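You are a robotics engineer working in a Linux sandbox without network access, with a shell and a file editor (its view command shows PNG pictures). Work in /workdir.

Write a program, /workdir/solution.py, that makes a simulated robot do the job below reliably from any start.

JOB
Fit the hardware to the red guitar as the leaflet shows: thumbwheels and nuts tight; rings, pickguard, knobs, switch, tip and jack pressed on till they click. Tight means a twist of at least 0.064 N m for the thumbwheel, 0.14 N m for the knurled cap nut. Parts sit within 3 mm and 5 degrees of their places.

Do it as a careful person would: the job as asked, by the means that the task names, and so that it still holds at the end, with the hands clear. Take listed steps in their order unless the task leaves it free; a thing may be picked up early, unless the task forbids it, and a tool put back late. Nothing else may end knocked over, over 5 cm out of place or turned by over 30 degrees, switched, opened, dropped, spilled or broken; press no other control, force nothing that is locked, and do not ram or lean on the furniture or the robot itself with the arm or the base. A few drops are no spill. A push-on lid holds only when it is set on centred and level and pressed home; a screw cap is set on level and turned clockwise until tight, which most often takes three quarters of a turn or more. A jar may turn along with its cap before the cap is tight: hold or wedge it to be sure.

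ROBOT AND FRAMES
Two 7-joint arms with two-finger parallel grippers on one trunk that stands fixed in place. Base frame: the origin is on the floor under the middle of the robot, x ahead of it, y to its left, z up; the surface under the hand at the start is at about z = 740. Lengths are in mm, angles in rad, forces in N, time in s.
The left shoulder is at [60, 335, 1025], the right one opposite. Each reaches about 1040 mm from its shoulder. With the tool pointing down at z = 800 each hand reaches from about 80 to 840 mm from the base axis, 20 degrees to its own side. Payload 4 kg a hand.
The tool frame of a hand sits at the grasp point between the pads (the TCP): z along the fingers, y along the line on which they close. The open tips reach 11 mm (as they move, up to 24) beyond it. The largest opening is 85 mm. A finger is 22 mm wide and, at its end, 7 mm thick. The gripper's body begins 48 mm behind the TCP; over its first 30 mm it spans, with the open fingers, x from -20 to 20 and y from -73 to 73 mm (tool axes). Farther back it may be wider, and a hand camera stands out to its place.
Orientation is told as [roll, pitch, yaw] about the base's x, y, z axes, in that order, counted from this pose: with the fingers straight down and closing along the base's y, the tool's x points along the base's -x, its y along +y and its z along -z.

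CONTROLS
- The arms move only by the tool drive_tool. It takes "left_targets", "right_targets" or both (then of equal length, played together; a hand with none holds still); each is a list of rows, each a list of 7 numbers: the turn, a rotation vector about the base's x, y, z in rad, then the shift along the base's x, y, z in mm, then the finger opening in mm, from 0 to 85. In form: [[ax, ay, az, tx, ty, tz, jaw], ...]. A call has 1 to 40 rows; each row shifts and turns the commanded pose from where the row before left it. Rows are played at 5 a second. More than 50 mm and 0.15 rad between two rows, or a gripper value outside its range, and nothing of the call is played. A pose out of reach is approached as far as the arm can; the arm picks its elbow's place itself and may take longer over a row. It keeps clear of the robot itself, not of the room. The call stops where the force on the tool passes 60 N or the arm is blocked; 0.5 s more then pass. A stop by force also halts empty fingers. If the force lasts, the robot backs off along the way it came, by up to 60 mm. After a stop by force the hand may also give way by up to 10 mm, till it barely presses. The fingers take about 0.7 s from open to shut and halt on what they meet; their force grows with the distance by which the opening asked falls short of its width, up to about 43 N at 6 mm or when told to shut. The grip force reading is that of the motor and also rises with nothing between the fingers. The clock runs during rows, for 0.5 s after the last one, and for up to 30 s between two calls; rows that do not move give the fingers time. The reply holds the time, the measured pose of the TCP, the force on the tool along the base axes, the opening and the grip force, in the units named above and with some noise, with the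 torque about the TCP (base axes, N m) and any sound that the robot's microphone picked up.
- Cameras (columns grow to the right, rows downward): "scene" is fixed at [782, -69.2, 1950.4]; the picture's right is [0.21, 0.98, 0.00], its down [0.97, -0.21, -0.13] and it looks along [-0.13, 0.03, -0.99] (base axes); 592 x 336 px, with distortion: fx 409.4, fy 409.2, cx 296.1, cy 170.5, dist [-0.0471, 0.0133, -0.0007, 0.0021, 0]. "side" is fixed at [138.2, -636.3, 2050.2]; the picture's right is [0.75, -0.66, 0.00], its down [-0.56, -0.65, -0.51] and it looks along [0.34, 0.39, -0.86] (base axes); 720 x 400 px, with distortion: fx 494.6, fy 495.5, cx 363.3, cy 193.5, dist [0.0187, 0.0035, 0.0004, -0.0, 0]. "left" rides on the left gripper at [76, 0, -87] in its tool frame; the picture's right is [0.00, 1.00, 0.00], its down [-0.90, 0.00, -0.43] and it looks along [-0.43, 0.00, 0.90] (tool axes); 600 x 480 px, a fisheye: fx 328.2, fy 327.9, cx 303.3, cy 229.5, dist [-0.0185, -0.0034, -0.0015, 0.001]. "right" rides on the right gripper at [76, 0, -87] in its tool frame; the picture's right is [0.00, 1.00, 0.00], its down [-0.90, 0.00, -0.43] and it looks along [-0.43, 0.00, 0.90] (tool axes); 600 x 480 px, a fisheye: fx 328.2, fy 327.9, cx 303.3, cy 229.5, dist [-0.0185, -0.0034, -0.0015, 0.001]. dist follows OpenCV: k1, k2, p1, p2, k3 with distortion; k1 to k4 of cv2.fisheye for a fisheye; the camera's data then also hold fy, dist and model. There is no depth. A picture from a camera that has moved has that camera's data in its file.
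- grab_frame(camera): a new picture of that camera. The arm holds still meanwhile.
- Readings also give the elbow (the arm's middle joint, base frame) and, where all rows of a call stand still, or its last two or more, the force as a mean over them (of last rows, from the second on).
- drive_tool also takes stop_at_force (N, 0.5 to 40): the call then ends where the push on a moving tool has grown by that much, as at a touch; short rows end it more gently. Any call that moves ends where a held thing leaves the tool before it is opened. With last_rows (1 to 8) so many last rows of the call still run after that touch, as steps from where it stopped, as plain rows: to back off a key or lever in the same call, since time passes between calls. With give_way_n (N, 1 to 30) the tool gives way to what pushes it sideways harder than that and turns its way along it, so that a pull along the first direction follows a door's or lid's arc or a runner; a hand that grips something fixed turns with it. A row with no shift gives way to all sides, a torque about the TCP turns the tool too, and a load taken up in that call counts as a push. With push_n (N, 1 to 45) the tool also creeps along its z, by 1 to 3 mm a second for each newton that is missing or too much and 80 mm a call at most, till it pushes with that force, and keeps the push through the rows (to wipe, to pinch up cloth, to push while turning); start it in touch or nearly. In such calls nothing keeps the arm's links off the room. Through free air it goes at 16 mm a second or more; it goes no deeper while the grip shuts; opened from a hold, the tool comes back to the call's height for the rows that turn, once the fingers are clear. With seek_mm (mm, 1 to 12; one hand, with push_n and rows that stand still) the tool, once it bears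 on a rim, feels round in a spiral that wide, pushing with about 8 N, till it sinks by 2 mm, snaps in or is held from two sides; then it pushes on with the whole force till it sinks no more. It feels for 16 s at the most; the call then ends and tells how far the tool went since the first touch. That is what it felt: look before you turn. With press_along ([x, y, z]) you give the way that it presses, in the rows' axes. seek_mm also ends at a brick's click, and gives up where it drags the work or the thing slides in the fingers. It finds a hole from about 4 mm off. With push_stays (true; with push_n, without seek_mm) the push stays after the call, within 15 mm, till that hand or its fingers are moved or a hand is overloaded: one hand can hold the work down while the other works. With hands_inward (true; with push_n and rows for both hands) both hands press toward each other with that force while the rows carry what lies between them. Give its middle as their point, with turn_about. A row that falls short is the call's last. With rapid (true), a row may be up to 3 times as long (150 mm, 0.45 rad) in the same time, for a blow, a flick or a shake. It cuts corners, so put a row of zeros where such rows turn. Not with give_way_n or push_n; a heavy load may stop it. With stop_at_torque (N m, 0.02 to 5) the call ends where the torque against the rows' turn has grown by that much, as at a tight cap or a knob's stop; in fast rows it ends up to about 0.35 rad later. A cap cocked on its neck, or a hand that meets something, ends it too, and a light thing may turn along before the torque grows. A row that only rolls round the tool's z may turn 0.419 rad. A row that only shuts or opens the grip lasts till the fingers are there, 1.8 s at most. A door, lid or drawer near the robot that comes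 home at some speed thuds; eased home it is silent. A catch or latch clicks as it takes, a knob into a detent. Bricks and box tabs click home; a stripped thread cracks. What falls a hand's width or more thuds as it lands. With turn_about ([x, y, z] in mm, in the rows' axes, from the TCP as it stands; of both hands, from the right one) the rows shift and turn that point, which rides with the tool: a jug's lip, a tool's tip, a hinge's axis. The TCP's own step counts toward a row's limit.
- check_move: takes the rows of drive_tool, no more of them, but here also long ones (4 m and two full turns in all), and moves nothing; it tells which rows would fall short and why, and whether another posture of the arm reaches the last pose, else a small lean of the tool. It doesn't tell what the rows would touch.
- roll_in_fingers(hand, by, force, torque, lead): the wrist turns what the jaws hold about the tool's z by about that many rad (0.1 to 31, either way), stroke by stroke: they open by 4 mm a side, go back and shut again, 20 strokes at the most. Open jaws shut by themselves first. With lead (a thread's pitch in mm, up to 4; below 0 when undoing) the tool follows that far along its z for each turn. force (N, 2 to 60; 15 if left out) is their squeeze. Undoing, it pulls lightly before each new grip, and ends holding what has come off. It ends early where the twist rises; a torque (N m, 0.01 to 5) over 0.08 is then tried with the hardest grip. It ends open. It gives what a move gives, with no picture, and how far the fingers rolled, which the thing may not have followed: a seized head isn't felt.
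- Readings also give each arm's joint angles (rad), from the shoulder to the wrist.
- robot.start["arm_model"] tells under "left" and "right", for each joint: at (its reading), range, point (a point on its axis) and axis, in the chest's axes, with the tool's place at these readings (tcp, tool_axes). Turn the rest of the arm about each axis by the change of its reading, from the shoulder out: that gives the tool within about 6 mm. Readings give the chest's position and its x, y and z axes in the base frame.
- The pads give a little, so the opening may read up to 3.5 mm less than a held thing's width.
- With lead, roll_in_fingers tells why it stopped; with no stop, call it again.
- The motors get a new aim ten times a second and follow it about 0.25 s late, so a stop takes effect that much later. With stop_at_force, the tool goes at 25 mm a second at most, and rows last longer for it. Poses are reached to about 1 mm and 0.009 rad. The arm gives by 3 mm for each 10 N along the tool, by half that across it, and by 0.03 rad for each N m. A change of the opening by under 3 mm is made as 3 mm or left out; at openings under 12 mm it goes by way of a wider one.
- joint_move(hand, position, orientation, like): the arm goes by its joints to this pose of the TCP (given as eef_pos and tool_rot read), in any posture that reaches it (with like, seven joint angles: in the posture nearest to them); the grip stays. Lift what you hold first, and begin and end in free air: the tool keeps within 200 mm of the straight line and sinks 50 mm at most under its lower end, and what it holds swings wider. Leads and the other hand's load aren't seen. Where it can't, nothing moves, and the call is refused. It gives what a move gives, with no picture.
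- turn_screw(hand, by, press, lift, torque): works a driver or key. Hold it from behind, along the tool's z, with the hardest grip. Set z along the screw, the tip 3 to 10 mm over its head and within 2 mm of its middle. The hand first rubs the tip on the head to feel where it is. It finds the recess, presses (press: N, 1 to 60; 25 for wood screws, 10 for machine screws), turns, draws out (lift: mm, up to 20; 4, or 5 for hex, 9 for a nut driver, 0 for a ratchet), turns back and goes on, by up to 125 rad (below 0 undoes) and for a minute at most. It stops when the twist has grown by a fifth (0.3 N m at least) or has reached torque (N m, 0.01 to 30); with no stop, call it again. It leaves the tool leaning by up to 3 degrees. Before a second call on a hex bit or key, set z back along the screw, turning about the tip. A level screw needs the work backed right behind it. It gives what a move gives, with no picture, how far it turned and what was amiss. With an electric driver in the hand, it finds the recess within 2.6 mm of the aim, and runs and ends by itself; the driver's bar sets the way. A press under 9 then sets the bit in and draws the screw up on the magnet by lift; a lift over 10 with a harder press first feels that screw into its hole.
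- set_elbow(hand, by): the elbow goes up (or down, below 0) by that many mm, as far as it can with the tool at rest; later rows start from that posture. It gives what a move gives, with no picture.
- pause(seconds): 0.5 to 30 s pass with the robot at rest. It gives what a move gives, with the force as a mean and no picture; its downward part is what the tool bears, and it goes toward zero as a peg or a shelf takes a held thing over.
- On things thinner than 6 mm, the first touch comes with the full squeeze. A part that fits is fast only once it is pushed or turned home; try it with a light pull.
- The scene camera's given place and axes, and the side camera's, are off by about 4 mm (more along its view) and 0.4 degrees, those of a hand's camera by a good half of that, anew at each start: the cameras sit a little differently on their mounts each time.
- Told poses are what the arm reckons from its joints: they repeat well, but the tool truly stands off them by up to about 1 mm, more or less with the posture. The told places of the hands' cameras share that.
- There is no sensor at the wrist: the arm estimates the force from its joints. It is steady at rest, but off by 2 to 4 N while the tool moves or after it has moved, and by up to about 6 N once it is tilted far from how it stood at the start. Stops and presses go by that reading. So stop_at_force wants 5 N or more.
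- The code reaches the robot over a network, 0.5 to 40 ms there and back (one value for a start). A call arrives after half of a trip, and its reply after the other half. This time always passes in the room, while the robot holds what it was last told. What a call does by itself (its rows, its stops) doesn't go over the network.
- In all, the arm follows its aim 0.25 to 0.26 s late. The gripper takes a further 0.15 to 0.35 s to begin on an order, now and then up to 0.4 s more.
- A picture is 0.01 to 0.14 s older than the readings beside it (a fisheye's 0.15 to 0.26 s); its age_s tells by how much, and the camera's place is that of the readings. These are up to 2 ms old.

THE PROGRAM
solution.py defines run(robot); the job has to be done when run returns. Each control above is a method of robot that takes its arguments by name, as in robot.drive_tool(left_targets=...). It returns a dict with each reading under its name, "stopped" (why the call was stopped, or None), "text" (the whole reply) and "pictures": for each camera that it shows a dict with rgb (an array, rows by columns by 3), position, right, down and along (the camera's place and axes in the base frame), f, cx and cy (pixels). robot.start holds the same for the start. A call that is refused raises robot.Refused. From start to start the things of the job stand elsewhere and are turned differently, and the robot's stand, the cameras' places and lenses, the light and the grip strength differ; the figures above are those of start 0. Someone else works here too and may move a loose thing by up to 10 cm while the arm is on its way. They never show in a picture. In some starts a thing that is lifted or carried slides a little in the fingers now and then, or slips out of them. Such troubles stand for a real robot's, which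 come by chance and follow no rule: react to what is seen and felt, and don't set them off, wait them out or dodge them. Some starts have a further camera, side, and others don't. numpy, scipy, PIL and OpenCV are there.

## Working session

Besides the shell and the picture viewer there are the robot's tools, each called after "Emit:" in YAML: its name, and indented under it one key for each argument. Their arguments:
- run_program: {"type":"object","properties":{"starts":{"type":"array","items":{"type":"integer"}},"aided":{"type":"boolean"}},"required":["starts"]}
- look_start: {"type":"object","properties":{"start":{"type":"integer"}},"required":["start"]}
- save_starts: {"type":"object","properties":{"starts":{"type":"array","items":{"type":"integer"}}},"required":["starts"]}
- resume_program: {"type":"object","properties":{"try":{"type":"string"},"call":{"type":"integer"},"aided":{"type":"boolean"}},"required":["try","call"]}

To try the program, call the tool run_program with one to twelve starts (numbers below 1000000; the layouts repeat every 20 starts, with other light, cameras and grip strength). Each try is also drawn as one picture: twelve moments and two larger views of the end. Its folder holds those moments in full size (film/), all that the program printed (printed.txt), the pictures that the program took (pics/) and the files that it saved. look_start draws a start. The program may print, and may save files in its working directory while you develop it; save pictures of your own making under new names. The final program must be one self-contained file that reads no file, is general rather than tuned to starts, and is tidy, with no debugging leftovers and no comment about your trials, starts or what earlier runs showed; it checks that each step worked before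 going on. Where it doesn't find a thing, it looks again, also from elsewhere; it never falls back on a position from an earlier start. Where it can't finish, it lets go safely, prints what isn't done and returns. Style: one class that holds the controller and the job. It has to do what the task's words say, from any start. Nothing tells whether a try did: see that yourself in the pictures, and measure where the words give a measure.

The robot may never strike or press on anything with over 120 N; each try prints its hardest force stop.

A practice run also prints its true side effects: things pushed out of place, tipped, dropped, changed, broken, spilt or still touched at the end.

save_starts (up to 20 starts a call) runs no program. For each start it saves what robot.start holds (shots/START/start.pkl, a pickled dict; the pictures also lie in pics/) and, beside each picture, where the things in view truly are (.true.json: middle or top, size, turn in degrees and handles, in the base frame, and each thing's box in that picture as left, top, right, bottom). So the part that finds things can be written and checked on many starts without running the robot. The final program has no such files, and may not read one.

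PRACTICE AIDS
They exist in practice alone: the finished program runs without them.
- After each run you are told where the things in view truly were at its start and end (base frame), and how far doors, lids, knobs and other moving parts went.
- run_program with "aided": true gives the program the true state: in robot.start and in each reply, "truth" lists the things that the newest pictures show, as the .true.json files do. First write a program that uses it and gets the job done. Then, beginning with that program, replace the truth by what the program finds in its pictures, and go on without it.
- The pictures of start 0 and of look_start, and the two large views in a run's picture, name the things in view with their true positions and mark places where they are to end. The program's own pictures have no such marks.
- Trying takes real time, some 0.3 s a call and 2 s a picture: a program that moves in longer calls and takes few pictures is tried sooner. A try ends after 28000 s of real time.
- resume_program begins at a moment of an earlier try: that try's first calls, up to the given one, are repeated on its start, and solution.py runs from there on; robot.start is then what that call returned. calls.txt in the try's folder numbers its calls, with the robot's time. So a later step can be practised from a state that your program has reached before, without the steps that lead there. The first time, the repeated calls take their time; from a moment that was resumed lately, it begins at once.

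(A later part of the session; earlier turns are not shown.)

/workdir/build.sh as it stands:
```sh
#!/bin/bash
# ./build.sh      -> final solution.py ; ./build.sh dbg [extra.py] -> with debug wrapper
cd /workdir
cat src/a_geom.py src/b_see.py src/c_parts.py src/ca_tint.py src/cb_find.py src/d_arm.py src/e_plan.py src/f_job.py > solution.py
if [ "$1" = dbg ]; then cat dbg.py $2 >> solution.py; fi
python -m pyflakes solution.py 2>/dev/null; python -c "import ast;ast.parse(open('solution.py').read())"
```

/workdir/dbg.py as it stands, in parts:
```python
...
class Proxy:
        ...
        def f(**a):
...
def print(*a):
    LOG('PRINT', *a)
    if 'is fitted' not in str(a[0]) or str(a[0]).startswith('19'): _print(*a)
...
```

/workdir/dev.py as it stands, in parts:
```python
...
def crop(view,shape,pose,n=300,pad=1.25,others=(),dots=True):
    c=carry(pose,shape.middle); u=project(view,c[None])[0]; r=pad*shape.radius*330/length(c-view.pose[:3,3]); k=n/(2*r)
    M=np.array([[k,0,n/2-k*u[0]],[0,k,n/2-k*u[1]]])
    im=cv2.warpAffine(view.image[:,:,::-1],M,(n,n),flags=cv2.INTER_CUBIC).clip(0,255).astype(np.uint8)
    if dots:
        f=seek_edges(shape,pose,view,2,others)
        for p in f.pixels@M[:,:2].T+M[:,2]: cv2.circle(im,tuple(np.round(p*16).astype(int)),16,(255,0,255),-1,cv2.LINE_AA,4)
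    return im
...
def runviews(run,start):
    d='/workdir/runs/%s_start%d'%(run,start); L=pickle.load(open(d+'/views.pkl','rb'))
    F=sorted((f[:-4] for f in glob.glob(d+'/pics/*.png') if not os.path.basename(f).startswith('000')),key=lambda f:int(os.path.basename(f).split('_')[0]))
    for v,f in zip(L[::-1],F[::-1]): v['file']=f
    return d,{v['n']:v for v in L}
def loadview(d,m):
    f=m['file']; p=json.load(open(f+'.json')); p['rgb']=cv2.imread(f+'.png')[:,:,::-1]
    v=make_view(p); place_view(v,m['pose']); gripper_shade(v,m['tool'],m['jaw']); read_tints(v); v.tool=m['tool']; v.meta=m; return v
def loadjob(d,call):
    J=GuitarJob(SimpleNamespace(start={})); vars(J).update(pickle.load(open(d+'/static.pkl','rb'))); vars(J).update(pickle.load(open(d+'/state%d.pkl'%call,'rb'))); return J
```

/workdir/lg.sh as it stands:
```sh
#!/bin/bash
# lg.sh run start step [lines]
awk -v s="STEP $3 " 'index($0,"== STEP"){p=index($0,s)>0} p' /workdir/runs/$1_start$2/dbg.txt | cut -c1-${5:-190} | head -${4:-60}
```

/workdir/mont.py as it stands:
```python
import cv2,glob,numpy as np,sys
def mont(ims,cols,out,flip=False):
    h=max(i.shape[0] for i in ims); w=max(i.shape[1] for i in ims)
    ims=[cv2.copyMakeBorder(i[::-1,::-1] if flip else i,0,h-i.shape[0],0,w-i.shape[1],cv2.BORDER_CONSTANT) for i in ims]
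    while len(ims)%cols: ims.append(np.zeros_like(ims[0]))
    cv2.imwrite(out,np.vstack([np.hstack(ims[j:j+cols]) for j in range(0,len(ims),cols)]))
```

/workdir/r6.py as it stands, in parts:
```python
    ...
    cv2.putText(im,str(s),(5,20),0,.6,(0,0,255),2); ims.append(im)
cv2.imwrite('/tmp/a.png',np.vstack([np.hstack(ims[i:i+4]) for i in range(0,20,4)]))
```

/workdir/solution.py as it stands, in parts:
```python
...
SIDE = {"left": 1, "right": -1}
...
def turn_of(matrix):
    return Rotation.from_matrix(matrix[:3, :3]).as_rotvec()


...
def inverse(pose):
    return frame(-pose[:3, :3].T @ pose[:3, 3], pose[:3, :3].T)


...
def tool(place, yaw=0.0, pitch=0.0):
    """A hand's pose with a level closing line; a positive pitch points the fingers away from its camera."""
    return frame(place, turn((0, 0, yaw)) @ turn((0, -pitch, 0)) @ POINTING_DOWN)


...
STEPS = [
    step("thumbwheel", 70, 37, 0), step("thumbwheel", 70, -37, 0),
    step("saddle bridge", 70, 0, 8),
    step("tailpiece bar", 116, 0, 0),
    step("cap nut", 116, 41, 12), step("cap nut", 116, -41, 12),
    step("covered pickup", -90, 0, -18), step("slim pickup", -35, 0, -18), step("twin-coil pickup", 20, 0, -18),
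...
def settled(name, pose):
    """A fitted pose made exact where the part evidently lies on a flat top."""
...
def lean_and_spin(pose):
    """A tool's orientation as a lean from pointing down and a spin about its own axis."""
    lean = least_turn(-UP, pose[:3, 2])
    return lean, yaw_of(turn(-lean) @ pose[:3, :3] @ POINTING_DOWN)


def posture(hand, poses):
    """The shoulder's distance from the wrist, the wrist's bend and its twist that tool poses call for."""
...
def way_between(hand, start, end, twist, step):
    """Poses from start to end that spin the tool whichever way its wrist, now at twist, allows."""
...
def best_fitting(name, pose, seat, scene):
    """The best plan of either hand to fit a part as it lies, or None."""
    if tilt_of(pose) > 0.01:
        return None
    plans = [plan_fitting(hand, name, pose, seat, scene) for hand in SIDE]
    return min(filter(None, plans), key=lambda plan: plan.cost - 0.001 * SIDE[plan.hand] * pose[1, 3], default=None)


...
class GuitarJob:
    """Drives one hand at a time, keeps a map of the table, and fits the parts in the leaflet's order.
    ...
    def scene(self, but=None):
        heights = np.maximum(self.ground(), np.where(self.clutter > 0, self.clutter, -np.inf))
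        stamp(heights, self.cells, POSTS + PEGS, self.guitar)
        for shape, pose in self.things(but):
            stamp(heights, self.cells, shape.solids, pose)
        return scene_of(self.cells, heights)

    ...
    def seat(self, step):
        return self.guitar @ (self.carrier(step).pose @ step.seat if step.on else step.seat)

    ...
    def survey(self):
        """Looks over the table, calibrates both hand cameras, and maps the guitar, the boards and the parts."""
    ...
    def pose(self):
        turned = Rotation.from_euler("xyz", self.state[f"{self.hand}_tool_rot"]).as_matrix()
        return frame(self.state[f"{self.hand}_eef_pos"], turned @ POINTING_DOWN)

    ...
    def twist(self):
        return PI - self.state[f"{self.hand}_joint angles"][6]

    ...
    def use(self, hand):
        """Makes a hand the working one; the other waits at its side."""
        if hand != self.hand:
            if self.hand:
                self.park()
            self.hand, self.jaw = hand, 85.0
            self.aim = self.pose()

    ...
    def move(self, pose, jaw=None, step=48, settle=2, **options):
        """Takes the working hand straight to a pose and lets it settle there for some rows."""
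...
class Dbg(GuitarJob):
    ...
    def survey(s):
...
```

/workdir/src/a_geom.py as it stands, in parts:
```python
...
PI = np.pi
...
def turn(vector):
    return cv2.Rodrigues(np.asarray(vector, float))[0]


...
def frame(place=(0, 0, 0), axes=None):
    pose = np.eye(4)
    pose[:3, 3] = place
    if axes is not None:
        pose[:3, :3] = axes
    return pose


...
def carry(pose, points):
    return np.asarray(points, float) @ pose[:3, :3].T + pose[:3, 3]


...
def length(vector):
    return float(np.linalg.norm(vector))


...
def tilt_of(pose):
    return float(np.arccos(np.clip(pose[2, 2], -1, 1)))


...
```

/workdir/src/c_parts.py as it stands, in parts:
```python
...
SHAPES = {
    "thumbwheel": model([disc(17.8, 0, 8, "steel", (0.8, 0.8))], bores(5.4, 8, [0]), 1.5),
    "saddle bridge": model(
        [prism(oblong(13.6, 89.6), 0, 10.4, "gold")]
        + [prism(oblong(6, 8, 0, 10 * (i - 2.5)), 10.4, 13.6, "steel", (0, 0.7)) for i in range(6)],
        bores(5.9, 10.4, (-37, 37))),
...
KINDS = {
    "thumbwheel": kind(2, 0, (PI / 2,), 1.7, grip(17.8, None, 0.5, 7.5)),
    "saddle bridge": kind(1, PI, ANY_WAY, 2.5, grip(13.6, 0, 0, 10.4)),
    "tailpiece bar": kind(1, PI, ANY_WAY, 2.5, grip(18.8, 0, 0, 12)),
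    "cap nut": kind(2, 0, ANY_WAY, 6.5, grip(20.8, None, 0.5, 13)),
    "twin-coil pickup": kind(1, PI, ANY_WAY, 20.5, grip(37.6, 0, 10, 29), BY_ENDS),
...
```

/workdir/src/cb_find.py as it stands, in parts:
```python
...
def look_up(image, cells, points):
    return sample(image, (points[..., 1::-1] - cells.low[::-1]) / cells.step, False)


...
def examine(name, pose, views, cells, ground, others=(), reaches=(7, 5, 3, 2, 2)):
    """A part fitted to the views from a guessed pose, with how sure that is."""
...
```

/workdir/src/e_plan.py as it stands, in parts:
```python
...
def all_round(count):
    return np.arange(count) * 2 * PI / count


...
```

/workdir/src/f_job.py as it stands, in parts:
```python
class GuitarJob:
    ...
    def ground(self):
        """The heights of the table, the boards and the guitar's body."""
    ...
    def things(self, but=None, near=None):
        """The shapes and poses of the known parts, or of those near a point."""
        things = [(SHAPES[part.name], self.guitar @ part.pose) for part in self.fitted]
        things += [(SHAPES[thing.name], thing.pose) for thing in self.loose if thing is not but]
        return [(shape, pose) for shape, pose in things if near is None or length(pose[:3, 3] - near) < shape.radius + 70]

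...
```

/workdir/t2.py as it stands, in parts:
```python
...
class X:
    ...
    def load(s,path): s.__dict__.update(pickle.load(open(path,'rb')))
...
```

```bash
cd /workdir && ./lg.sh 023 56 9 40 170; echo; ./lg.sh 023 57 13 30 170; python - <<'E'
from dev import *
for s in (40,53,57,51,52):
    d='runs/023_start%d'%s
    print(s,[ (round(g[2,3],1),round(tilt_of(g),4)) for g in (pickle.load(open(f,'rb'))['guitar'] for f in sorted(glob.glob(d+'/state*'),key=lambda f:int(f.split('state')[-1][:-4]))[::2])])
E
```

```text
380 1131 == STEP 9 twin-coil pickup cpu 33.97
385 1141  inspect twin-coil pickup [370.0 550.3 754.9] y3 t2 s0.62 -> twin-coil pickup [370.4 550.2 755.1] y3 t0 s0.47 [5.7 8.6 6.3 9.3 6.4] ['twin- t180 y-13 0.17']
385 1141  pick left pitch -0.00 cost 0.04 open 51.60 to seat
390 1153    width 37.90 held [-0.3 -0.0 44.2]
395 1161    load slid 3.60 0.74 [0.6 0.1 3.5] [-0.3 1.3 0.1]
395 1161 PRINT The twin-coil pickup: it has slid in the fingers
399 1167    load slid 3.93 0.83 [-0.0 0.1 3.9] [-0.2 0.7 0.1]
403 1174    set down twin-coil pickup [465.3 398.5 763.1] y30 t0 s2.00
408 1182  inspect twin-coil pickup [465.3 398.5 763.1] y30 t0 s2.00 -> twin-coil pickup [465.6 397.7 763.1] y30 t0 s0.48 [6.0 8.4 6.6 8.3 10.4] ['twin- t178 y-141 0.19']
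408 1182  pick left pitch 0.00 cost 0.01 open 51.60 to seat
413 1194    width 37.90 held [0.8 0.0 43.7]
416 1196    stopped stopped in row 4 (left hand): the held thing left the tool; the commanded pose is now the measured one
416 1197 PRINT The twin-coil pickup: the arm stopped in row 4 (left hand): the held thing left the tool; the commanded pose is now the measured one
417 1199 PRINT The twin-coil pickup: it slipped out of the fingers
424 1216  search twin-coil pickup 3
424 1216    new twin-coil pickup [425.3 341.6 766.1] y-160 t89 s0.40
428 1223  inspect twin-coil pickup [425.3 341.6 766.1] y-160 t89 s0.40 -> twin-coil pickup [425.5 341.7 766.9] y-160 t90 s0.32 [6.1 8.3 8.1 -10.0 9.8] ['twin- t90 y20 0.3
428 1223  pick right pitch 37.50 cost 1.98 open 83.55 to [465.4 -201.2 748.0]
436 1248    width 70.00 held [-11.7 0.0 16.1]
441 1257    load slid 1.70 0.59 [0.7 0.2 1.5] [-0.2 3.5 -0.3]
444 1262    set down twin-coil pickup [465.5 -200.3 764.3] y120 t3 s2.00
450 1276  inspect twin-coil pickup [465.5 -200.3 764.3] y120 t3 s2.00 -> twin-coil pickup [465.6 -201.1 763.1] y120 t0 s0.61 [7.1 7.7 7.2 9.0 1.6] ['twin- t179 y-67 0.22'
450 1276  pick right pitch 0.00 cost 0.03 open 51.60 to seat
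455 1285    width 37.90 held [-0.6 0.0 44.4]
457 1286    stopped stopped in row 1 (right hand): the held thing left the tool; the commanded pose is now the measured one
457 1287 PRINT The twin-coil pickup: the arm stopped in row 1 (right hand): the held thing left the tool; the commanded pose is now the measured one
458 1288 PRINT The twin-coil pickup: it slipped out of the fingers
465 1303  search twin-coil pickup 3
465 1303    new twin-coil pickup [467.2 -202.2 762.6] y119 t0 s0.64
469 1312  inspect twin-coil pickup [467.2 -202.2 762.6] y119 t0 s0.64 -> twin-coil pickup [467.0 -202.1 763.1] y119 t0 s0.58 [6.9 7.8 7.2 8.6 5.0] ['twin- t179 y-69 0.22'
469 1312  pick right pitch 0.00 cost 0.03 open 51.60 to seat
474 1321    width 37.90 held [0.2 -0.0 43.3]
479 1327    load slid 0.45 0.73 [0.4 -0.1 -0.1] [0.2 0.7 0.1]
479 1327    guitar 0.53 [-0.7 0.8 0.2]
481 1328    load slid 0.48 0.73 [0.5 -0.1 -0.1] [0.2 0.7 0.1]
481 1328    guitar 0.53 [0.2 -0.2 -0.3]
484 1335    push 6  [19.4 0.9 -17.2] [-1.5, -1.4, 4.2]
489 1341    guitar 0.54 [-0.1 0.1 -0.0]
489 1341    confirm 0.69 [0.4 -0.6 0.1] 0.00
489 1341 PRINT 9 of 19: the twin-coil pickup is fitted

656 1553 == STEP 13 control plate cpu 44.51
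660 1564  inspect control plate [401.8 581.7 761.8] y63 t5 s0.33 -> control plate [402.3 581.3 761.2] y63 t5 s0.34 [6.6 8.2 6.4 -10.0 5.3] ['contr t5 y-117 0.29']
660 1564  pick left pitch 7.50 cost 0.04 open 45.91 to [420.3 617.0 740.0]
666 1574    width 32.00 held [0.3 -0.0 33.3]
671 1579    load slid 0.50 0.48 [0.3 -0.4 -0.1] [0.7 0.0 -0.1]
674 1585    set down control plate [420.0 617.6 756.3] y15 t0 s2.00
680 1595  inspect control plate [420.0 617.6 756.3] y15 t0 s2.00 -> control plate [420.3 617.4 756.2] y15 t0 s0.28 [6.2 8.2 5.6 -10.0 4.4] ['contr t1 y-165 0.24']
680 1595  pick left pitch -0.00 cost 0.00 open 45.60 to seat
686 1606    width 32.00 held [0.2 -0.0 36.1]
691 1614    load slid 0.80 0.54 [0.2 -0.3 -0.7] [0.6 -0.1 -0.1]
691 1614    guitar 0.55 [-0.8 0.0 -0.2]
693 1616    load slid 0.76 0.54 [0.2 -0.2 -0.7] [0.4 0.0 -0.2]
693 1616    guitar 0.53 [0.3 -0.0 -0.1]
696 1622    push 6  [88.3 -110.0 -10.9] [-1.2, 1.4, 4.4]
701 1628    guitar 0.58 [-0.1 0.3 -0.3]
703 1633    guitar 0.50 [0.3 -0.5 0.4]
705 1638    guitar 0.61 [-0.1 0.6 0.3]
705 1638    confirm 0.63 [0.5 1.0 1.9] 0.01
705 1638 PRINT The control plate: it does not sit on its seat
710 1647  inspect control plate [377.1 22.2 788.3] y-92 t0 s2.00 -> control plate [376.9 22.0 787.0] y-92 t0 s0.28 [7.2 7.6 7.0 -10.0 30.0] ['contr t0 y88 0.22']
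710 1647  pick left pitch -0.00 cost 1.10 open 20.00 to [500.3 397.0 748.0]
715 1659    width 6.10 held [0.7 0.0 47.1]
720 1666    load slid 0.43 0.47 [-0.1 -0.2 0.1] [1.9 0.2 0.0]
723 1672    set down control plate [500.3 397.3 765.2] y-15 t2 s2.00
728 1682  inspect control plate [500.3 397.3 765.2] y-15 t2 s2.00 -> control plate [500.4 397.6 764.3] y-15 t0 s0.32 [5.8 8.2 6.7 -10.0 0.4] ['contr t2 y165 0.28']
728 1682  pick left pitch -0.00 cost 0.00 open 45.60 to seat
733 1692    width 32.00 held [0.2 0.0 36.2]
738 1699    load slid 0.87 0.56 [-0.4 -0.3 -0.7] [0.3 0.1 -0.1]
738 1699    guitar 0.55 [-0.6 -0.3 -0.1]
740 1700    load slid 0.86 0.55 [-0.4 -0.3 -0.7] [0.5 0.2 -0.1]
40 [(np.float64(782.6), 0.0007), (np.float64(783.4), 0.0013), (np.float64(783.5), 0.0045), (np.float64(783.6), 0.0036), (np.float64(782.5), 0.0017), (np.float64(782.9), 0.0013), (np.float64(782.5), 0.0049)]
53 [(np.float64(784.0), 0.0003), (np.float64(781.7), 0.0022), (np.float64(783.5), 0.0052), (np.float64(784.2), 0.0015), (np.float64(781.7), 0.007), (np.float64(781.8), 0.0059), (np.float64(782.2), 0.0047)]
57 [(np.float64(783.5), 0.0019), (np.float64(784.1), 0.001), (np.float64(783.2), 0.0032), (np.float64(783.8), 0.0031), (np.float64(783.6), 0.0013), (np.float64(783.9), 0.0017), (np.float64(783.6), 0.0025), (np.float64(783.9), 0.0052), (np.float64(783.6), 0.0028), (np.float64(784.4), 0.0009)]
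51 [(np.float64(783.4), 0.0008), (np.float64(783.4), 0.0004), (np.float64(783.5), 0.0019), (np.float64(782.9), 0.0047), (np.float64(783.8), 0.0028), (np.float64(783.6), 0.0049), (np.float64(783.7), 0.0053), (np.float64(783.4), 0.0062), (np.float64(783.8), 0.0065), (np.float64(783.2), 0.0046)]
52 [(np.float64(784.0), 0.0024), (np.float64(785.0), 0.0021), (np.float64(785.3), 0.0036), (np.float64(785.7), 0.002), (np.float64(782.8), 0.0045), (np.float64(783.6), 0.0058), (np.float64(783.4), 0.0036), (np.float64(786.1), 0.0055), (np.float64(786.0), 0.0053)]
```

```bash
cd /workdir && ./lg.sh 023 49 2 400 150 | grep -E "inspect|pick|set down" | head -12; ./lg.sh 022 29 1 400 150 | grep -E "inspect|pick|set down|push"; ./lg.sh 022 29 2 400 150 | grep -E "inspect|pick|set down|push"; cat > r7.py <<'E'
from dev import *
import re
ims=[]
def insp(run,s,k):
    d,V=runviews(run,s); out=[]
    for l in open(d+'/dbg.txt'):
        m=re.match(r'(\d+) \d+  inspect .* -> (thumbwheel) \[(.*?)\] y(-?\d+) t(\d+)',l)
        if m: out.append((int(m[1]),np.array(m[3].split(),float),int(m[5])))
    for i in k:
        n,c,t=out[i]
        for q in sorted(q for q in V if q<=n)[-2:]:
            v=loadview(d,V[q]); sh=SHAPES['thumbwheel']; im=crop(v,sh,frame(c-sh.middle),n=250,pad=1.5,dots=False)
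            cv2.putText(im,'%d/%d t%d'%(s,q,t),(5,20),0,.6,(0,255,0),2); ims.append(im)
    return len(out)
print(insp('023',49,(0,1,2,4,5,6,8,9))); print(insp('022',29,(0,1,2,-1)))
cv2.imwrite('/tmp/a.png',np.vstack([np.hstack(ims[i:i+6]) for i in range(0,24,6)]))
E
python r7.py
```

```text
170 391  inspect thumbwheel [373.4 -381.6 749.7] y110 t45 s0.17 -> None None None
183 416  inspect thumbwheel [373.3 -381.0 749.9] y60 t46 s0.15 -> None None None
222 499  inspect thumbwheel [375.4 -382.9 748.1] y-84 t89 s0.26 -> thumbwheel [373.4 -382.9 748.9] y94 t90 s0.17 [4.1 4.8 7.6 8.1 8.1] ['thumb t89 y-8
222 499  pick right pitch 22.50 cost 1.10 open 31.80 to [465.8 -324.7 756.9]
237 528    set down thumbwheel [465.2 -331.6 756.9] y-105 t90 s2.00
252 554  inspect thumbwheel [465.2 -331.6 756.9] y-105 t90 s2.00 -> thumbwheel [465.9 -329.5 756.9] y-106 t90 s0.20 [4.8 4.5 8.1 7.7 6.3] ['thumb t90 
252 554  pick right pitch 30.00 cost 2.56 open 31.80 to [464.7 -328.6 751.6]
267 583    set down thumbwheel [464.5 -327.4 756.6] y90 t0 s2.00
276 599  inspect thumbwheel [464.5 -327.4 756.6] y90 t0 s2.00 -> thumbwheel [464.7 -327.2 752.0] y90 t0 s0.63 [6.4 7.4 8.6 9.0 2.5] []
276 599  pick right pitch -0.00 cost 0.02 open 31.80 to seat
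313 788  inspect thumbwheel [477.0 -27.7 788.0] y109 t0 s2.00 -> thumbwheel [476.8 -26.8 788.0] y105 t0 s0.21 [5.3 5.2 8.5 5.2 30.0] []
313 788  pick right pitch 0.00 cost 0.00 open 31.80 to seat
49 94  inspect thumbwheel [356.9 -313.3 751.6] y-1 t1 s0.68 -> thumbwheel [357.4 -312.5 752.0] y-1 t0 s0.45 [5.8 6.8 7.8 8.3 -5.9] []
49 94  pick right pitch 0.00 cost 0.47 open 31.80 to seat
66 118    push 6  [69.7 37.1 2.5] [-1.7, 0.1, 5.9]
83 235  inspect thumbwheel [373.2 -382.7 747.8] y-82 t90 s0.20 -> thumbwheel [373.6 -383.1 748.9] y-82 t90 s0.18 [4.5 4.7 7.6 8.2 -10.1] ['thumb t90 y
83 235  pick right pitch 30.00 cost 2.40 open 31.80 to [464.6 -448.2 740.2]
98 263    set down thumbwheel [465.2 -448.4 744.0] y75 t0 s2.00
107 279  inspect thumbwheel [465.2 -448.4 744.0] y75 t0 s2.00 -> thumbwheel [465.5 -448.3 744.0] y73 t0 s0.52 [6.3 6.6 9.2 7.7 -11.9] []
107 279  pick right pitch 0.00 cost 0.01 open 31.80 to seat
124 303    push 6  [70.1 -36.6 2.6] [-0.4, -0.8, 6.0]
19
3
```

View /tmp/a.png

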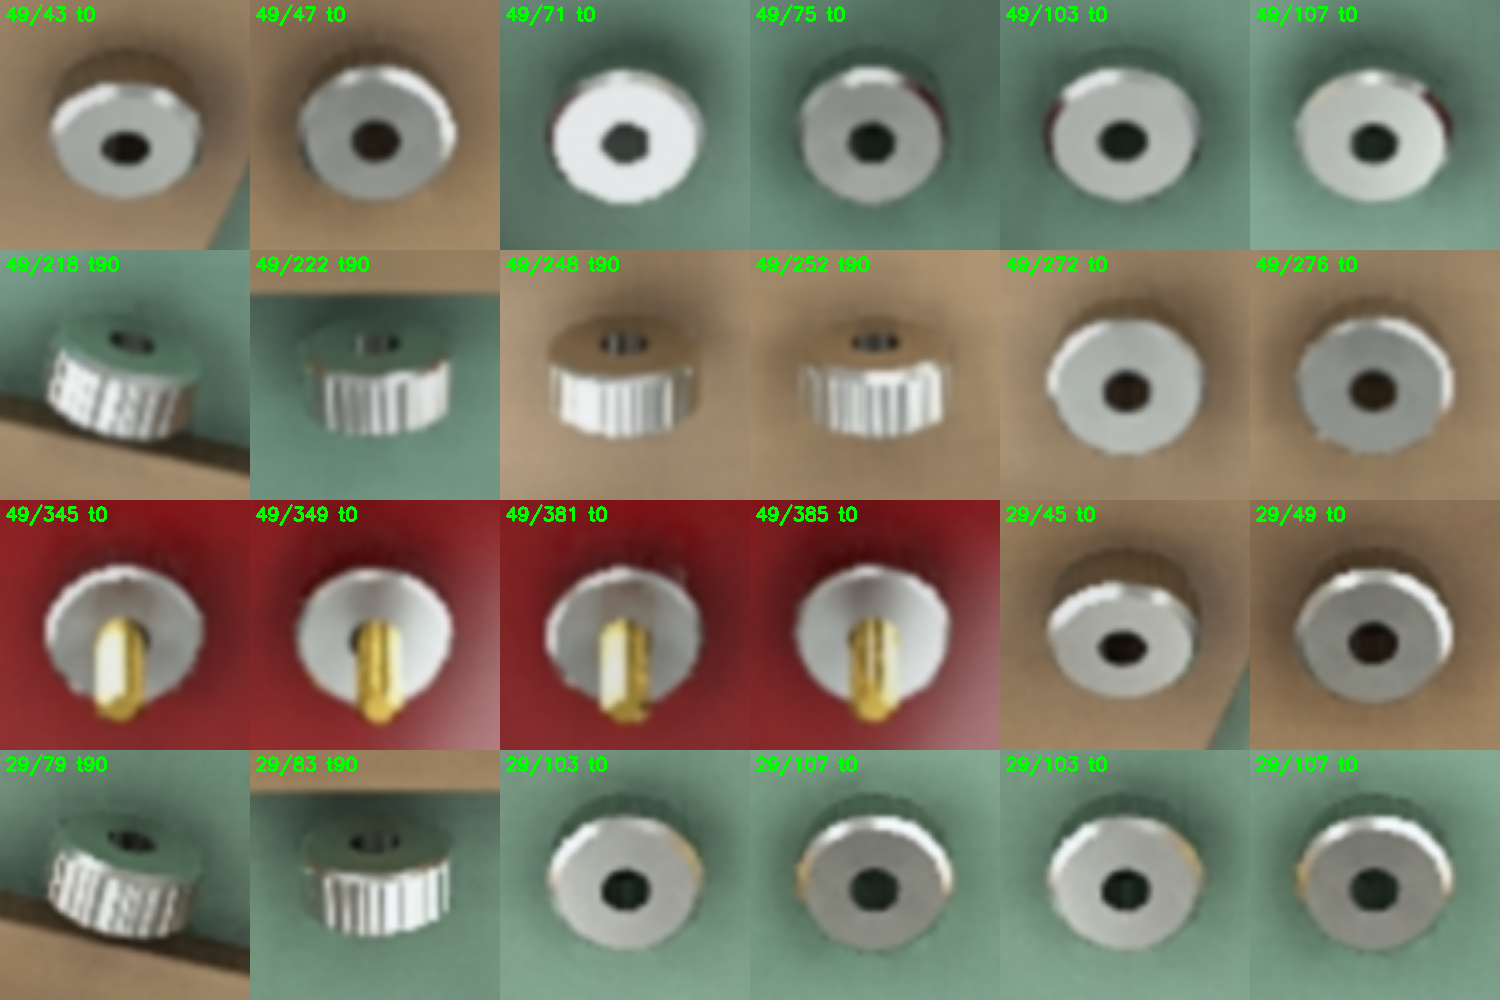

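```bash
cd /workdir
./lg.sh 023 52 16 30 170; echo; ./lg.sh 023 54 5 400 170 | tail -22
```

```text
611 1550 == STEP 16 control knob cpu 42.93
642 1606  search control knob 14
642 1606    new control knob [467.9 -165.8 792.1] y44 t179 s0.12
650 1627  inspect control knob [467.9 -165.8 792.1] y44 t179 s0.12 -> None None None
680 1689  search control knob 14
680 1689    new control knob [467.8 -165.8 792.7] y-83 t179 s0.17
689 1716  inspect control knob [467.8 -165.8 792.7] y-83 t179 s0.17 -> None None None
696 1731  search control knob 3
696 1731    new control knob [467.8 -165.9 791.8] y-123 t179 s0.19
703 1743  inspect control knob [467.8 -165.9 791.8] y-123 t179 s0.19 -> None None None
710 1759  search control knob 3
710 1759    new control knob [467.5 -165.7 792.2] y-77 t180 s0.19
717 1773  inspect control knob [467.5 -165.7 792.2] y-77 t180 s0.19 -> None None None
747 1839  search control knob 14
747 1839    new switch [781.9 -371.7 759.0] y-5 t1 s0.40
747 1839    new switch tip [632.9 -360.7 753.8] y-154 t89 s0.28
747 1839    new jack [520.1 -312.4 761.2] y0 t0 s0.51
747 1839    new control knob [467.3 -165.5 792.4] y-104 t179 s0.14
756 1869  inspect control knob [467.3 -165.5 792.4] y-104 t179 s0.14 -> None None None
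756 1869 PRINT Not done (no control knob is to be seen): control knob, jack, switch, switch tip
758 1873 END cpu 66.75

235 545 PRINT The cap nut: it has slid in the fingers
239 550    load slid 0.15 0.48 [-0.1 -0.1 -0.0] [-0.0 -0.0 -0.0]
242 555    set down cap nut [596.4 -348.6 755.0] y45 t0 s2.00
251 570  inspect cap nut [596.4 -348.6 755.0] y45 t0 s2.00 -> cap nut [596.4 -348.6 755.0] y48 t0 s0.32 [5.1 7.9 8.2 -10.0 5.6] ['cap n t179 y-109 0.15']
251 570  pick right pitch 0.00 cost 0.07 open 34.80 to seat
258 581    width 20.90 held [0.4 0.0 31.3]
263 586    load slid 0.79 0.55 [-0.8 -0.0 -0.0] [0.0 -0.2 -0.0]
263 586    guitar 0.60 [-0.2 0.1 -0.1]
265 588    load slid 0.66 0.46 [-0.6 0.1 -0.1] [0.0 -0.2 -0.0]
265 588    guitar 0.59 [0.0 -0.1 -0.9]
268 592    push 6  [115.8 41.1 19.3] [-1.3, -0.4, 4.7]
269 592    extra {'the right tool went since the first touch': [2.2, -3.2, -2.5]}
269 609    push 10 {'seek_mm': 3} [119.0 43.2 16.9] [-6.7, 3.9, 5.3]
271 610    rolled 16.75 6 by 25.00 [120.0 43.1 45.4] [2.5, 2.1, 0.3]
273 675    rolled 15.71 6 by 19.80 [119.4 42.6 44.2] [1.5, 1.9, -0.6]
275 746    stopped the twist at the wrist rose to the torque asked for
275 746    rolled 5.48 4 by 6.00 [119.8 42.8 42.9] [1.2, -0.4, -0.2]
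277 787    stopped the twist at the wrist rose to the torque asked for
277 787    rolled 0.04 2 by 6.00 [116.1 41.6 43.0] [0.4, 0.9, -1.1]
280 802    guitar 0.57 [1.7 -3.4 0.6]
280 802    confirm 0.44 [0.3 -0.1 -0.0] 0.00
280 802 PRINT 5 of 19: the cap nut is fitted
```

```bash
cd /workdir && ./lg.sh 023 54 6 400 170 | tail -22;  ./lg.sh 023 52 15 400 170 | head -12; cat > r8.py <<'E'
from dev import *
ims=[]
for s,ns,c,name in ((52,(650,689,703),(467.5,-165.7,792.4),'control knob'),(54,(None,),(612,-209,794),'cap nut')):
    d,V=runviews('023',s); sh=SHAPES[name]; c=np.array(c)
    if ns[0] is None: qs=[q for q in sorted(V) if q>335 and length(V[q]['pose'][:3,3]-c)<300][:6]
    else: qs=sum([sorted(q for q in V if q<=n)[-2:] for n in ns],[])
    for q in qs:
        v=loadview(d,V[q]); im=crop(v,sh,frame(c-sh.middle),n=250,pad=3,dots=False)
        cv2.putText(im,'%d/%d'%(s,q),(5,20),0,.6,(0,255,0),2); ims.append(im)
ims+=[ims[0]*0]*(12-len(ims))
cv2.imwrite('/tmp/a.png',np.vstack([np.hstack(ims[i:i+6]) for i in range(0,12,6)]))
E
python r8.py
```

```text
438 1092    new jack [614.4 -464.5 760.5] y-0 t0 s0.39
438 1092    new pickup ring [639.8 279.4 751.6] y88 t1 s0.53
438 1092    new twin-coil pickup [609.3 494.4 754.2] y48 t1 s0.66
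438 1092    new covered pickup [552.8 196.8 763.0] y94 t0 s0.49
443 1114  inspect cap nut [612.4 -208.8 793.8] y-73 t87 s0.14 -> None None None
472 1172  search cap nut 14
472 1172    new jack [876.7 -355.0 754.0] y-4 t2 s0.42
472 1172    new switch tip [763.5 -511.9 746.4] y20 t91 s0.45
472 1172    new pickguard [750.1 320.3 753.4] y-91 t2 s0.82
472 1172    new control knob [736.2 -406.9 757.1] y6 t1 s0.53
472 1172    new control knob [706.3 -449.0 757.0] y-0 t1 s0.47
472 1172    new pickup ring [726.5 454.6 744.3] y78 t1 s0.61
472 1172    new control knob [639.2 -385.3 757.0] y-1 t0 s0.49
472 1172    new control plate [695.2 205.2 763.6] y-1 t1 s0.29
472 1172    new cap nut [611.2 -208.1 794.3] y-77 t88 s0.14
472 1172    new jack [614.7 -465.2 761.7] y2 t1 s0.54
472 1172    new pickup ring [639.9 280.0 751.2] y88 t1 s0.55
472 1172    new twin-coil pickup [608.2 494.6 755.4] y48 t1 s0.71
472 1172    new covered pickup [552.2 197.4 762.1] y94 t0 s0.42
477 1194  inspect cap nut [611.2 -208.1 794.3] y-77 t88 s0.14 -> None None None
477 1194 PRINT Not done (no cap nut is to be seen): cap nut, covered pickup, slim pickup, twin-coil pickup, pickup ring, pickup ring, pickguard, control plate, control kn
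478 1198 END cpu 59.40
554 1458 == STEP 15 control knob cpu 40.56
562 1472  inspect control knob [525.0 -446.8 756.8] y4 t0 s0.42 -> control knob [524.8 -447.0 756.7] y8 t0 s0.47 [7.1 6.2 7.5 8.8 14.4] ['contr t179 y10 0.11']
562 1472  pick right pitch 0.00 cost 0.01 open 35.60 to seat
569 1482    width 21.60 held [-0.2 0.0 29.5]
573 1488    stopped stopped in row 1 (right hand): the held thing left the tool; the commanded pose is now the measured one
573 1488 PRINT The control knob: it slipped out of the fingers
580 1503  search control knob 3
580 1503    new control knob [467.7 -165.7 793.0] y-1 t179 s0.19
587 1514  inspect control knob [479.1 -438.7 756.8] y3 t0 s0.40 -> control knob [479.3 -438.7 756.7] y2 t0 s0.45 [6.8 6.3 7.3 8.4 12.1] ['contr t179 y16 0.10']
587 1514  pick right pitch 0.00 cost 0.01 open 35.60 to seat
594 1524    width 21.60 held [0.3 0.0 29.3]
599 1532    load slid 0.17 0.67 [0.1 -0.0 -0.2] [-0.0 0.3 -0.0]
```

View /tmp/a.png

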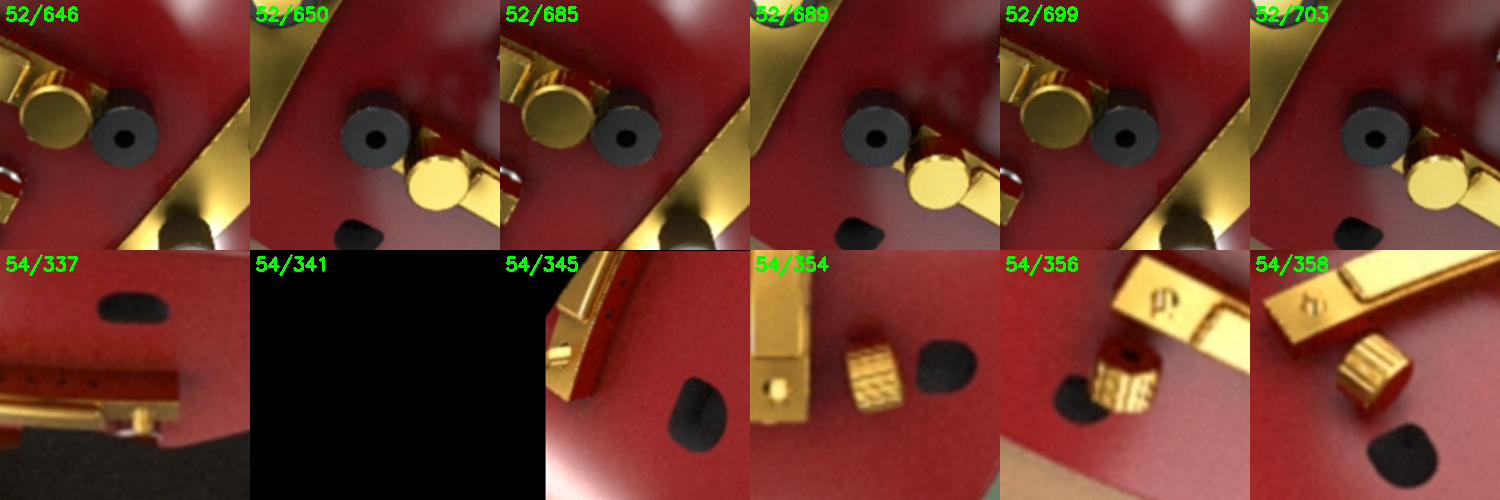

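```bash
cd /workdir && cat > r9.py <<'E'
from dev import *
import re,sys
cv2.setNumThreads(1)
def brute(name,c,views,J,others):
    sh=SHAPES[name]; g=J.ground(); R=[]
    for lean in KINDS[name].lies:
        for y in (all_round(8) if 0<lean<PI or KINDS[name].repeats else [0]):
            p=frame(axes=turn((0,0,y))@turn((0,lean,0))); p[:3,3]=np.r_[c[:2],look_up(g,J.cells,c[None])[0]]-np.r_[carry(p,sh.middle)[:2],carry(p,sh.skin)[:,2].min()]
            R.append(examine(name,p,views,J.cells,g,others))
    return sorted(R,key=lambda r:-r.sure)
for d in sorted(glob.glob('runs/02[23]_start*')):
    run,s=d[5:8],int(d.split('start')[1]); d,V=runviews(run,s); st=None; k=0
    for l in open(d+'/dbg.txt'):
        if '== STEP' in l: st=int(l.split()[0])
        m=re.match(r'(\d+) \d+  inspect (.*?) \[(.*?)\] y(-?\d+) t(\d+) s(\S+) -> None',l)
        if not m or k>2: continue
        k+=1; n,name,c=int(m[1]),m[2],np.array(m[3].split(),float); J=loadjob(d,st); J.guitar=V[max(q for q in V if q<=n)]['guitar']
        J.loose=[t for t in J.loose if length(carry(t.pose,SHAPES[t.name].middle)-c)>10]
        vs=[loadview(d,V[q]) for q in sorted(q for q in V if q<=n)[-2:]]
        R=brute(name,c,vs,J,J.things(near=c)); b=R[0]
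        print(s,n,name,c,'->',np.round(carry(b.pose,SHAPES[name].middle)-c,1),'t%.0f %.3f'%(np.degrees(tilt_of(b.pose)),b.sure),np.round(b.terms,2))
E
python r9.py
```

```text
21 94 thumbwheel [ 473.2 -601.4  744. ] -> [-1.4 -1.7  0.1] t0 0.000 [ 0.05  0.01  0.95 -1.    0.05]
28 586 switch tip [ 677.1 -257.9  747. ] -> [ 1.1 -0.3  3. ] t180 0.000 [0.01 0.   0.95 0.01 0.05]
29 193 cap nut [ 415.5 -443.2  746.5] -> [-0.2  0.4  3.9] t90 0.000 [ 0.    0.    0.95 -1.    0.01]
34 423 pickguard [750.  319.2 753.8] -> [-0.1 -1.7 -0.1] t1 0.002 [ 0.08  0.04  0.77 -1.    0.58]
40 154 tailpiece bar [ 875.7 -351.5  748.3] -> [4.  0.4 1.8] t90 0.002 [0.05 0.09 0.76 0.04 0.3 ]
49 170 thumbwheel [ 373.4 -381.6  749.7] -> [-0.2 -0.6  0. ] t90 0.096 [0.32 0.46 0.74 0.44 0.8 ]
49 183 thumbwheel [ 373.3 -381.   749.9] -> [ 0.2 -1.3 -0.8] t90 0.108 [0.32 0.47 0.76 0.47 0.21]
52 244 covered pickup [407.  436.8 758.5] -> [1.3 2.5 0.8] t90 0.002 [ 0.07  0.04  0.79 -1.    0.15]
52 650 control knob [ 467.9 -165.8  792.1] -> [-0.1 -0.   1.2] t180 0.115 [0.47 0.59 0.62 0.85 3.  ]
52 689 control knob [ 467.8 -165.8  792.7] -> [-0.2 -0.   0.2] t179 0.108 [0.44 0.58 0.64 0.85 3.  ]
54 362 cap nut [ 611.7 -208.9  793.9] -> [0.2 0.3 0.3] t90 0.058 [0.38 0.41 0.49 0.59 3.  ]
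54 402 cap nut [ 610.9 -209.7  794.6] -> [ 0.8  1.3 -0.2] t90 0.052 [ 0.38  0.43  0.54 -1.    3.  ]
54 443 cap nut [ 612.4 -208.8  793.8] -> [-0.8  0.   0.2] t90 0.065 [0.4  0.42 0.52 0.57 3.  ]
55 525 twin-coil pickup [464.  321.9 763.1] -> [-0.2  2.2  3.1] t90 0.001 [ 0.05  0.04  0.77 -1.    0.72]
59 449 slim pickup [373.3 528.8 762.3] -> [-0.2 -2.1 -4.6] t90 0.006 [ 0.09  0.12  0.73 -1.    0.11]
```

```bash
cd /workdir && cp solution.py /tmp/sol_prev.py && cat > x1.py <<'E'

def run(robot):
    J=GuitarJob(robot); J.use("left"); J.use("right"); J.use("left")
    J.move(tool((450,100,900)))
    for yaw in (0.0,1.5,3.0,4.5):
        out=[]
        for x in (280,330,380,430,480):
            row=[]
            for y in (-60,-120,-180,-240,-300):
                goal=tool((x,y,790),yaw)
                poses=way_between("left",J.aim,goal,J.twist(),100)
                rows=[[*map(float, turn_of(b @ inverse(a))), *map(float, (b - a)[:3, 3]), 85.] for a,b in zip(poses,poses[1:])]
                r=robot.check_move(left_targets=rows); t=r['text']
                row.append('.' if 'short' not in t or 'no row' in t.lower() else 'X')
                if (x,y) in ((280,-300),(330,-240),(480,-60)) and yaw==0: print(x,y,t[:420].replace('\n',' '))
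            out.append(''.join(row))
        print(yaw,out)
E
./build.sh && cat x1.py >> solution.py; sed -n 203,212p runs/023_start59/calls.txt; python - <<'E'
from dev import *
d,V=runviews('023',59); J=loadjob(d,196); t=[t for t in J.loose if t.name=='cap nut'][0]; p=best_fitting(t.name,settled(t.name,t.pose),J.seat(STEPS[5]),J.scene(t)); g=t.pose@p.grasp; print(p.hand,g[:3,3],lean_and_spin(g),posture('left',g))
E
```

```text
203 670.7 s grab_frame
204 671.6 s drive_tool
205 680.2 s drive_tool
206 681.1 s drive_tool
207 684.9 s drive_tool
208 685.6 s drive_tool
209 686.3 s drive_tool
210 687.0 s drive_tool
211 687.7 s drive_tool
212 691.1 s drive_tool
left [ 326.48130539 -229.26226508  778.58067956] (array([ 0.02682089, -0.00406642,  0.        ]), np.float64(1.6224987216335847)) (np.float64(634.141630444402), np.float64(1.2018203232259137), np.float64(3.147901837014288))
```

Emit:
run_program:
  starts: [19]

```text
start 19: the program ran to its end; ended at 29 s after 105 calls; force stops 0; side effects: none; picture: runs/024_start19/film.png
truly, at the start (base frame, mm): painted guitar middle [446.0, 104.0, 773.0], turned -90.0 degrees; covered pickup middle [333.0, 612.0, 755.0], turned -65.0 degrees; twin-coil pickup middle [283.0, 440.0, 760.0], turned 1.0 degrees; slim pickup middle [373.0, 528.0, 763.0], turned 174.0 degrees; control plate middle [719.0, 448.0, 757.0], turned 98.0 degrees; saddle bridge middle [329.0, -160.0, 755.0], turned -117.0 degrees; tailpiece bar middle [511.0, -175.0, 756.0], turned -90.0 degrees; pickup ring middle [440.0, 633.0, 744.0], turned -61.0 degrees; pickup ring middle [454.0, 442.0, 752.0], turned -90.0 degrees; control knob middle [439.0, -235.0, 756.0], turned -90.0 degrees; control knob middle [427.0, -176.0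, 756.0], turned -66.0 degrees; control knob middle [365.0, -383.0, 748.0], turned -142.0 degrees; pickguard middle [499.0, 511.0, 754.0], turned 179.0 degrees; thumbwheel middle [411.0, -397.0, 744.0], turned 22.0 degrees; knurled cap nut middle [327.0, -229.0, 755.0], turned 175.0 degrees; thumbwheel middle [449.0, -322.0, 752.0], turned -108.0 degrees
truly, at the end (base frame, mm): painted guitar middle [446.0, 104.0, 773.0], turned -90.0 degrees; covered pickup middle [333.0, 612.0, 755.0], turned -65.0 degrees; twin-coil pickup middle [283.0, 440.0, 760.0], turned 1.0 degrees; slim pickup middle [373.0, 528.0, 763.0], turned 174.0 degrees; control plate middle [719.0, 448.0, 757.0], turned 98.0 degrees; saddle bridge middle [329.0, -160.0, 755.0], turned -117.0 degrees; tailpiece bar middle [511.0, -175.0, 756.0], turned -90.0 degrees; pickup ring middle [440.0, 633.0, 744.0], turned -61.0 degrees; pickup ring middle [454.0, 442.0, 752.0], turned -90.0 degrees; control knob middle [439.0, -235.0, 756.0], turned -90.0 degrees; control knob middle [427.0, -176.0, 756.0], turned -66.0 degrees; control knob middle [365.0, -383.0, 748.0], turned -142.0 degrees; pickguard middle [499.0, 511.0, 754.0], turned 179.0 degrees; thumbwheel middle [411.0, -397.0, 744.0], turned 22.0 degrees; knurled cap nut middle [327.0, -229.0, 755.0], turned 175.0 degrees; thumbwheel middle [449.0, -322.0, 752.0], turned -108.0 degrees
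280 -300 every row is in reach
330 -240 every row is in reach
480 -60 every row is in reach
0.0 ['.....', '.....', '.....', '.....', '....X']
1.5 ['.....', '.....', '.....', '.....', '....X']
3.0 ['.....', '.....', '.....', '.....', '....X']
4.5 ['.....', '.....', '.....', '.....', '....X']
```

```bash
cd /workdir && cat > x1.py <<'E'

def run(robot):
    J=GuitarJob(robot); J.hand='left'; J.aim=J.pose()
    print({k:v for k,v in robot.start.items() if k not in ('pictures','arm_model','truth')})
E
./build.sh && cat x1.py >> solution.py
```

```text
(no output)
```

Emit:
resume_program:
  try: "023_start59"
  call: 210

```text
start 59: the program ran to its end; ended at 687 s after 0 calls; force stops 0; side effects: none; picture: runs/025_start59/film.png
truly, at the start (base frame, mm): painted guitar middle [446.0, 104.0, 773.0], turned -90.0 degrees; covered pickup middle [333.0, 612.0, 755.0], turned -65.0 degrees; twin-coil pickup middle [283.0, 440.0, 760.0], turned 1.0 degrees; slim pickup middle [373.0, 528.0, 763.0], turned 174.0 degrees; control plate middle [719.0, 448.0, 757.0], turned 98.0 degrees; saddle bridge middle [329.0, -160.0, 755.0], turned -117.0 degrees; tailpiece bar middle [511.0, -175.0, 756.0], turned -90.0 degrees; pickup ring middle [440.0, 632.0, 744.0], turned -61.0 degrees; pickup ring middle [454.0, 442.0, 752.0], turned -90.0 degrees; control knob middle [439.0, -235.0, 756.0], turned -90.0 degrees; control knob middle [427.0, -176.0, 756.0], turned -66.0 degrees; control knob middle [365.0, -383.0, 748.0], turned -142.0 degrees; pickguard middle [500.0, 511.0, 754.0], turned 179.0 degrees; thumbwheel middle [411.0, -397.0, 744.0], turned 22.0 degrees; knurled cap nut middle [327.0, -229.0, 755.0], turned 175.0 degrees; thumbwheel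 middle [449.0, -322.0, 752.0], turned -108.0 degrees
truly, at the end (base frame, mm): painted guitar middle [447.0, 104.0, 773.0], turned -90.0 degrees; covered pickup middle [333.0, 612.0, 755.0], turned -65.0 degrees; twin-coil pickup middle [283.0, 440.0, 760.0], turned 1.0 degrees; slim pickup middle [373.0, 528.0, 763.0], turned 174.0 degrees; control plate middle [719.0, 448.0, 757.0], turned 98.0 degrees; saddle bridge middle [446.0, 30.0, 799.0], turned 90.0 degrees; tailpiece bar middle [446.0, -16.0, 792.0], turned -90.0 degrees; pickup ring middle [440.0, 632.0, 744.0], turned -61.0 degrees; pickup ring middle [454.0, 442.0, 752.0], turned -90.0 degrees; control knob middle [439.0, -235.0, 756.0], turned -90.0 degrees; control knob middle [427.0, -176.0, 756.0], turned -66.0 degrees; control knob middle [365.0, -383.0, 748.0], turned -142.0 degrees; pickguard middle [500.0, 511.0, 754.0], turned 179.0 degrees; thumbwheel middle [483.0, 30.0, 788.0], turned 29.0 degrees; knurled cap nut middle [327.0, -229.0, 755.0], turned 175.0 degrees; thumbwheel middle [409.0, 30.0, 788.0], turned -67.0 degrees
{'stopped': None, 'text': "clock: 687.0\nleft_eef_pos: [327.9, 48.9, 886.4]\nleft_tool_rot: [0.0, 0.004, 1.309]\nleft_contact_force: [1.7, -0.5, 0.2]\nleft_wrist_torque: [0.24, 0.14, -0.03]\nleft_grip_width: 85.2\nleft_grasp_force: 0.1\nleft_joint angles: [3.058, -0.956, 1.618, 1.97, 1.007, 1.304, 0.038]\nleft_elbow: [400.0, 347.1, 1272.0]\nleft hand out of reach, approached as far as the arm can: row 1 (row 1: joint 1 at its end (1 is at the shoulder); short by 48.0 mm and 0.07 rad)\nright_eef_pos: [331.6, -558.9, 999.5]\nright_tool_rot: [0.003, -0.003, -0.497]\nright_contact_force: [-1.9, 0.3, 1.9]\nright_wrist_torque: [0.07, -0.37, -0.04]\nright_grip_width: 85.2\nright_grasp_force: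 0.1\nright_joint angles: [0.124, 0.227, 1.016, 1.861, -0.215, 1.166, -2.674]\nright_elbow: [160.1, -325.9, 1434.0]\nleft joints allow a turn about the tool's z of: [2.967, -3.142]\nchest position: [-0.2, 0.2, 1024.9]\nchest axes: [[1.0, 0.0, 0.0], [0.0, 1.0, 0.0], [0.0, 0.0, 1.0]]", 'clock': 687.0, 'left_eef_pos': [327.9, 48.9, 886.4], 'left_tool_rot': [0.0, 0.004, 1.309], 'left_contact_force': [1.7, -0.5, 0.2], 'left_wrist_torque': [0.24, 0.14, -0.03], 'left_grip_width': 85.2, 'left_grasp_force': 0.1, 'left_joint angles': [3.058, -0.956, 1.618, 1.97, 1.007, 1.304, 0.038], 'left_elbow': [400.0, 347.1, 1272.0], 'left hand out of reach, approached as far as the arm can': 'row 1 (row 1: joint 1 at its end (1 is at the shoulder); short by 48.0 mm and 0.07 rad)', 'right_eef_pos': [331.6, -558.9, 999.5], 'right_tool_rot': [0.003, -0.003, -0.497], 'right_contact_force': [-1.9, 0.3, 1.9], 'right_wrist_torque': [0.07, -0.37, -0.04], 'right_grip_width': 85.2, 'right_grasp_force': 0.1, 'right_joint angles': [0.124, 0.227, 1.016, 1.861, -0.215, 1.166, -2.674], 'right_elbow': [160.1, -325.9, 1434.0], "left joints allow a turn about the tool's z of": [2.967, -3.142], 'chest position': [-0.2, 0.2, 1024.9], 'chest axes': [[1.0, 0.0, 0.0], [0.0, 1.0, 0.0], [0.0, 0.0, 1.0]]}
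```

```bash
cd /workdir && cat > x1.py <<'E'

def polar_of(hand, pose):
    side, upper, fore, swivel = SIDE[hand], 421.0, 314.0, 0.72
    x,y,z = pose[:3, 3] - 309.5 * pose[:3, 2] - (60, 335 * side, 1025)
    far=np.sqrt(x*x+y*y+z*z); bend = np.arccos(np.clip((far ** 2 - upper ** 2 - fore ** 2) / (2 * upper * fore), -1, 1))
    aside = fore * np.sin(bend) * np.sin(swivel); out = np.sqrt(np.maximum(x * x + y * y - aside ** 2, 1))
    return np.arctan2(out, z) - np.arctan2(fore * np.sin(bend) * np.cos(swivel), upper + fore * np.cos(bend))
class X(GuitarJob):
    def move(s,pose,*a,**k):
        super().move(pose,*a,**k)
        open('j.txt','a').write('%s %s q %s model q2 %.2f twist %.2f/%.2f\n'%(s.hand[0],s.pose()[:3,3].round(),np.round(s.state[s.hand+'_joint angles'],2),polar_of(s.hand,pose),posture(s.hand,pose)[2],s.twist()))
    def discover(s,*a): pass
def run(robot):
    print(robot.start['left_joint angles'],robot.start['right_joint angles'])
    J=X(robot); J.survey(); J.use('right')
    print([j['range'] for j in robot.start['arm_model']['left']['joints']] if 'joints' in robot.start['arm_model']['left'] else robot.start['arm_model']['left'])
E
./build.sh && cat x1.py >> solution.py
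```

```text
(no output)
```

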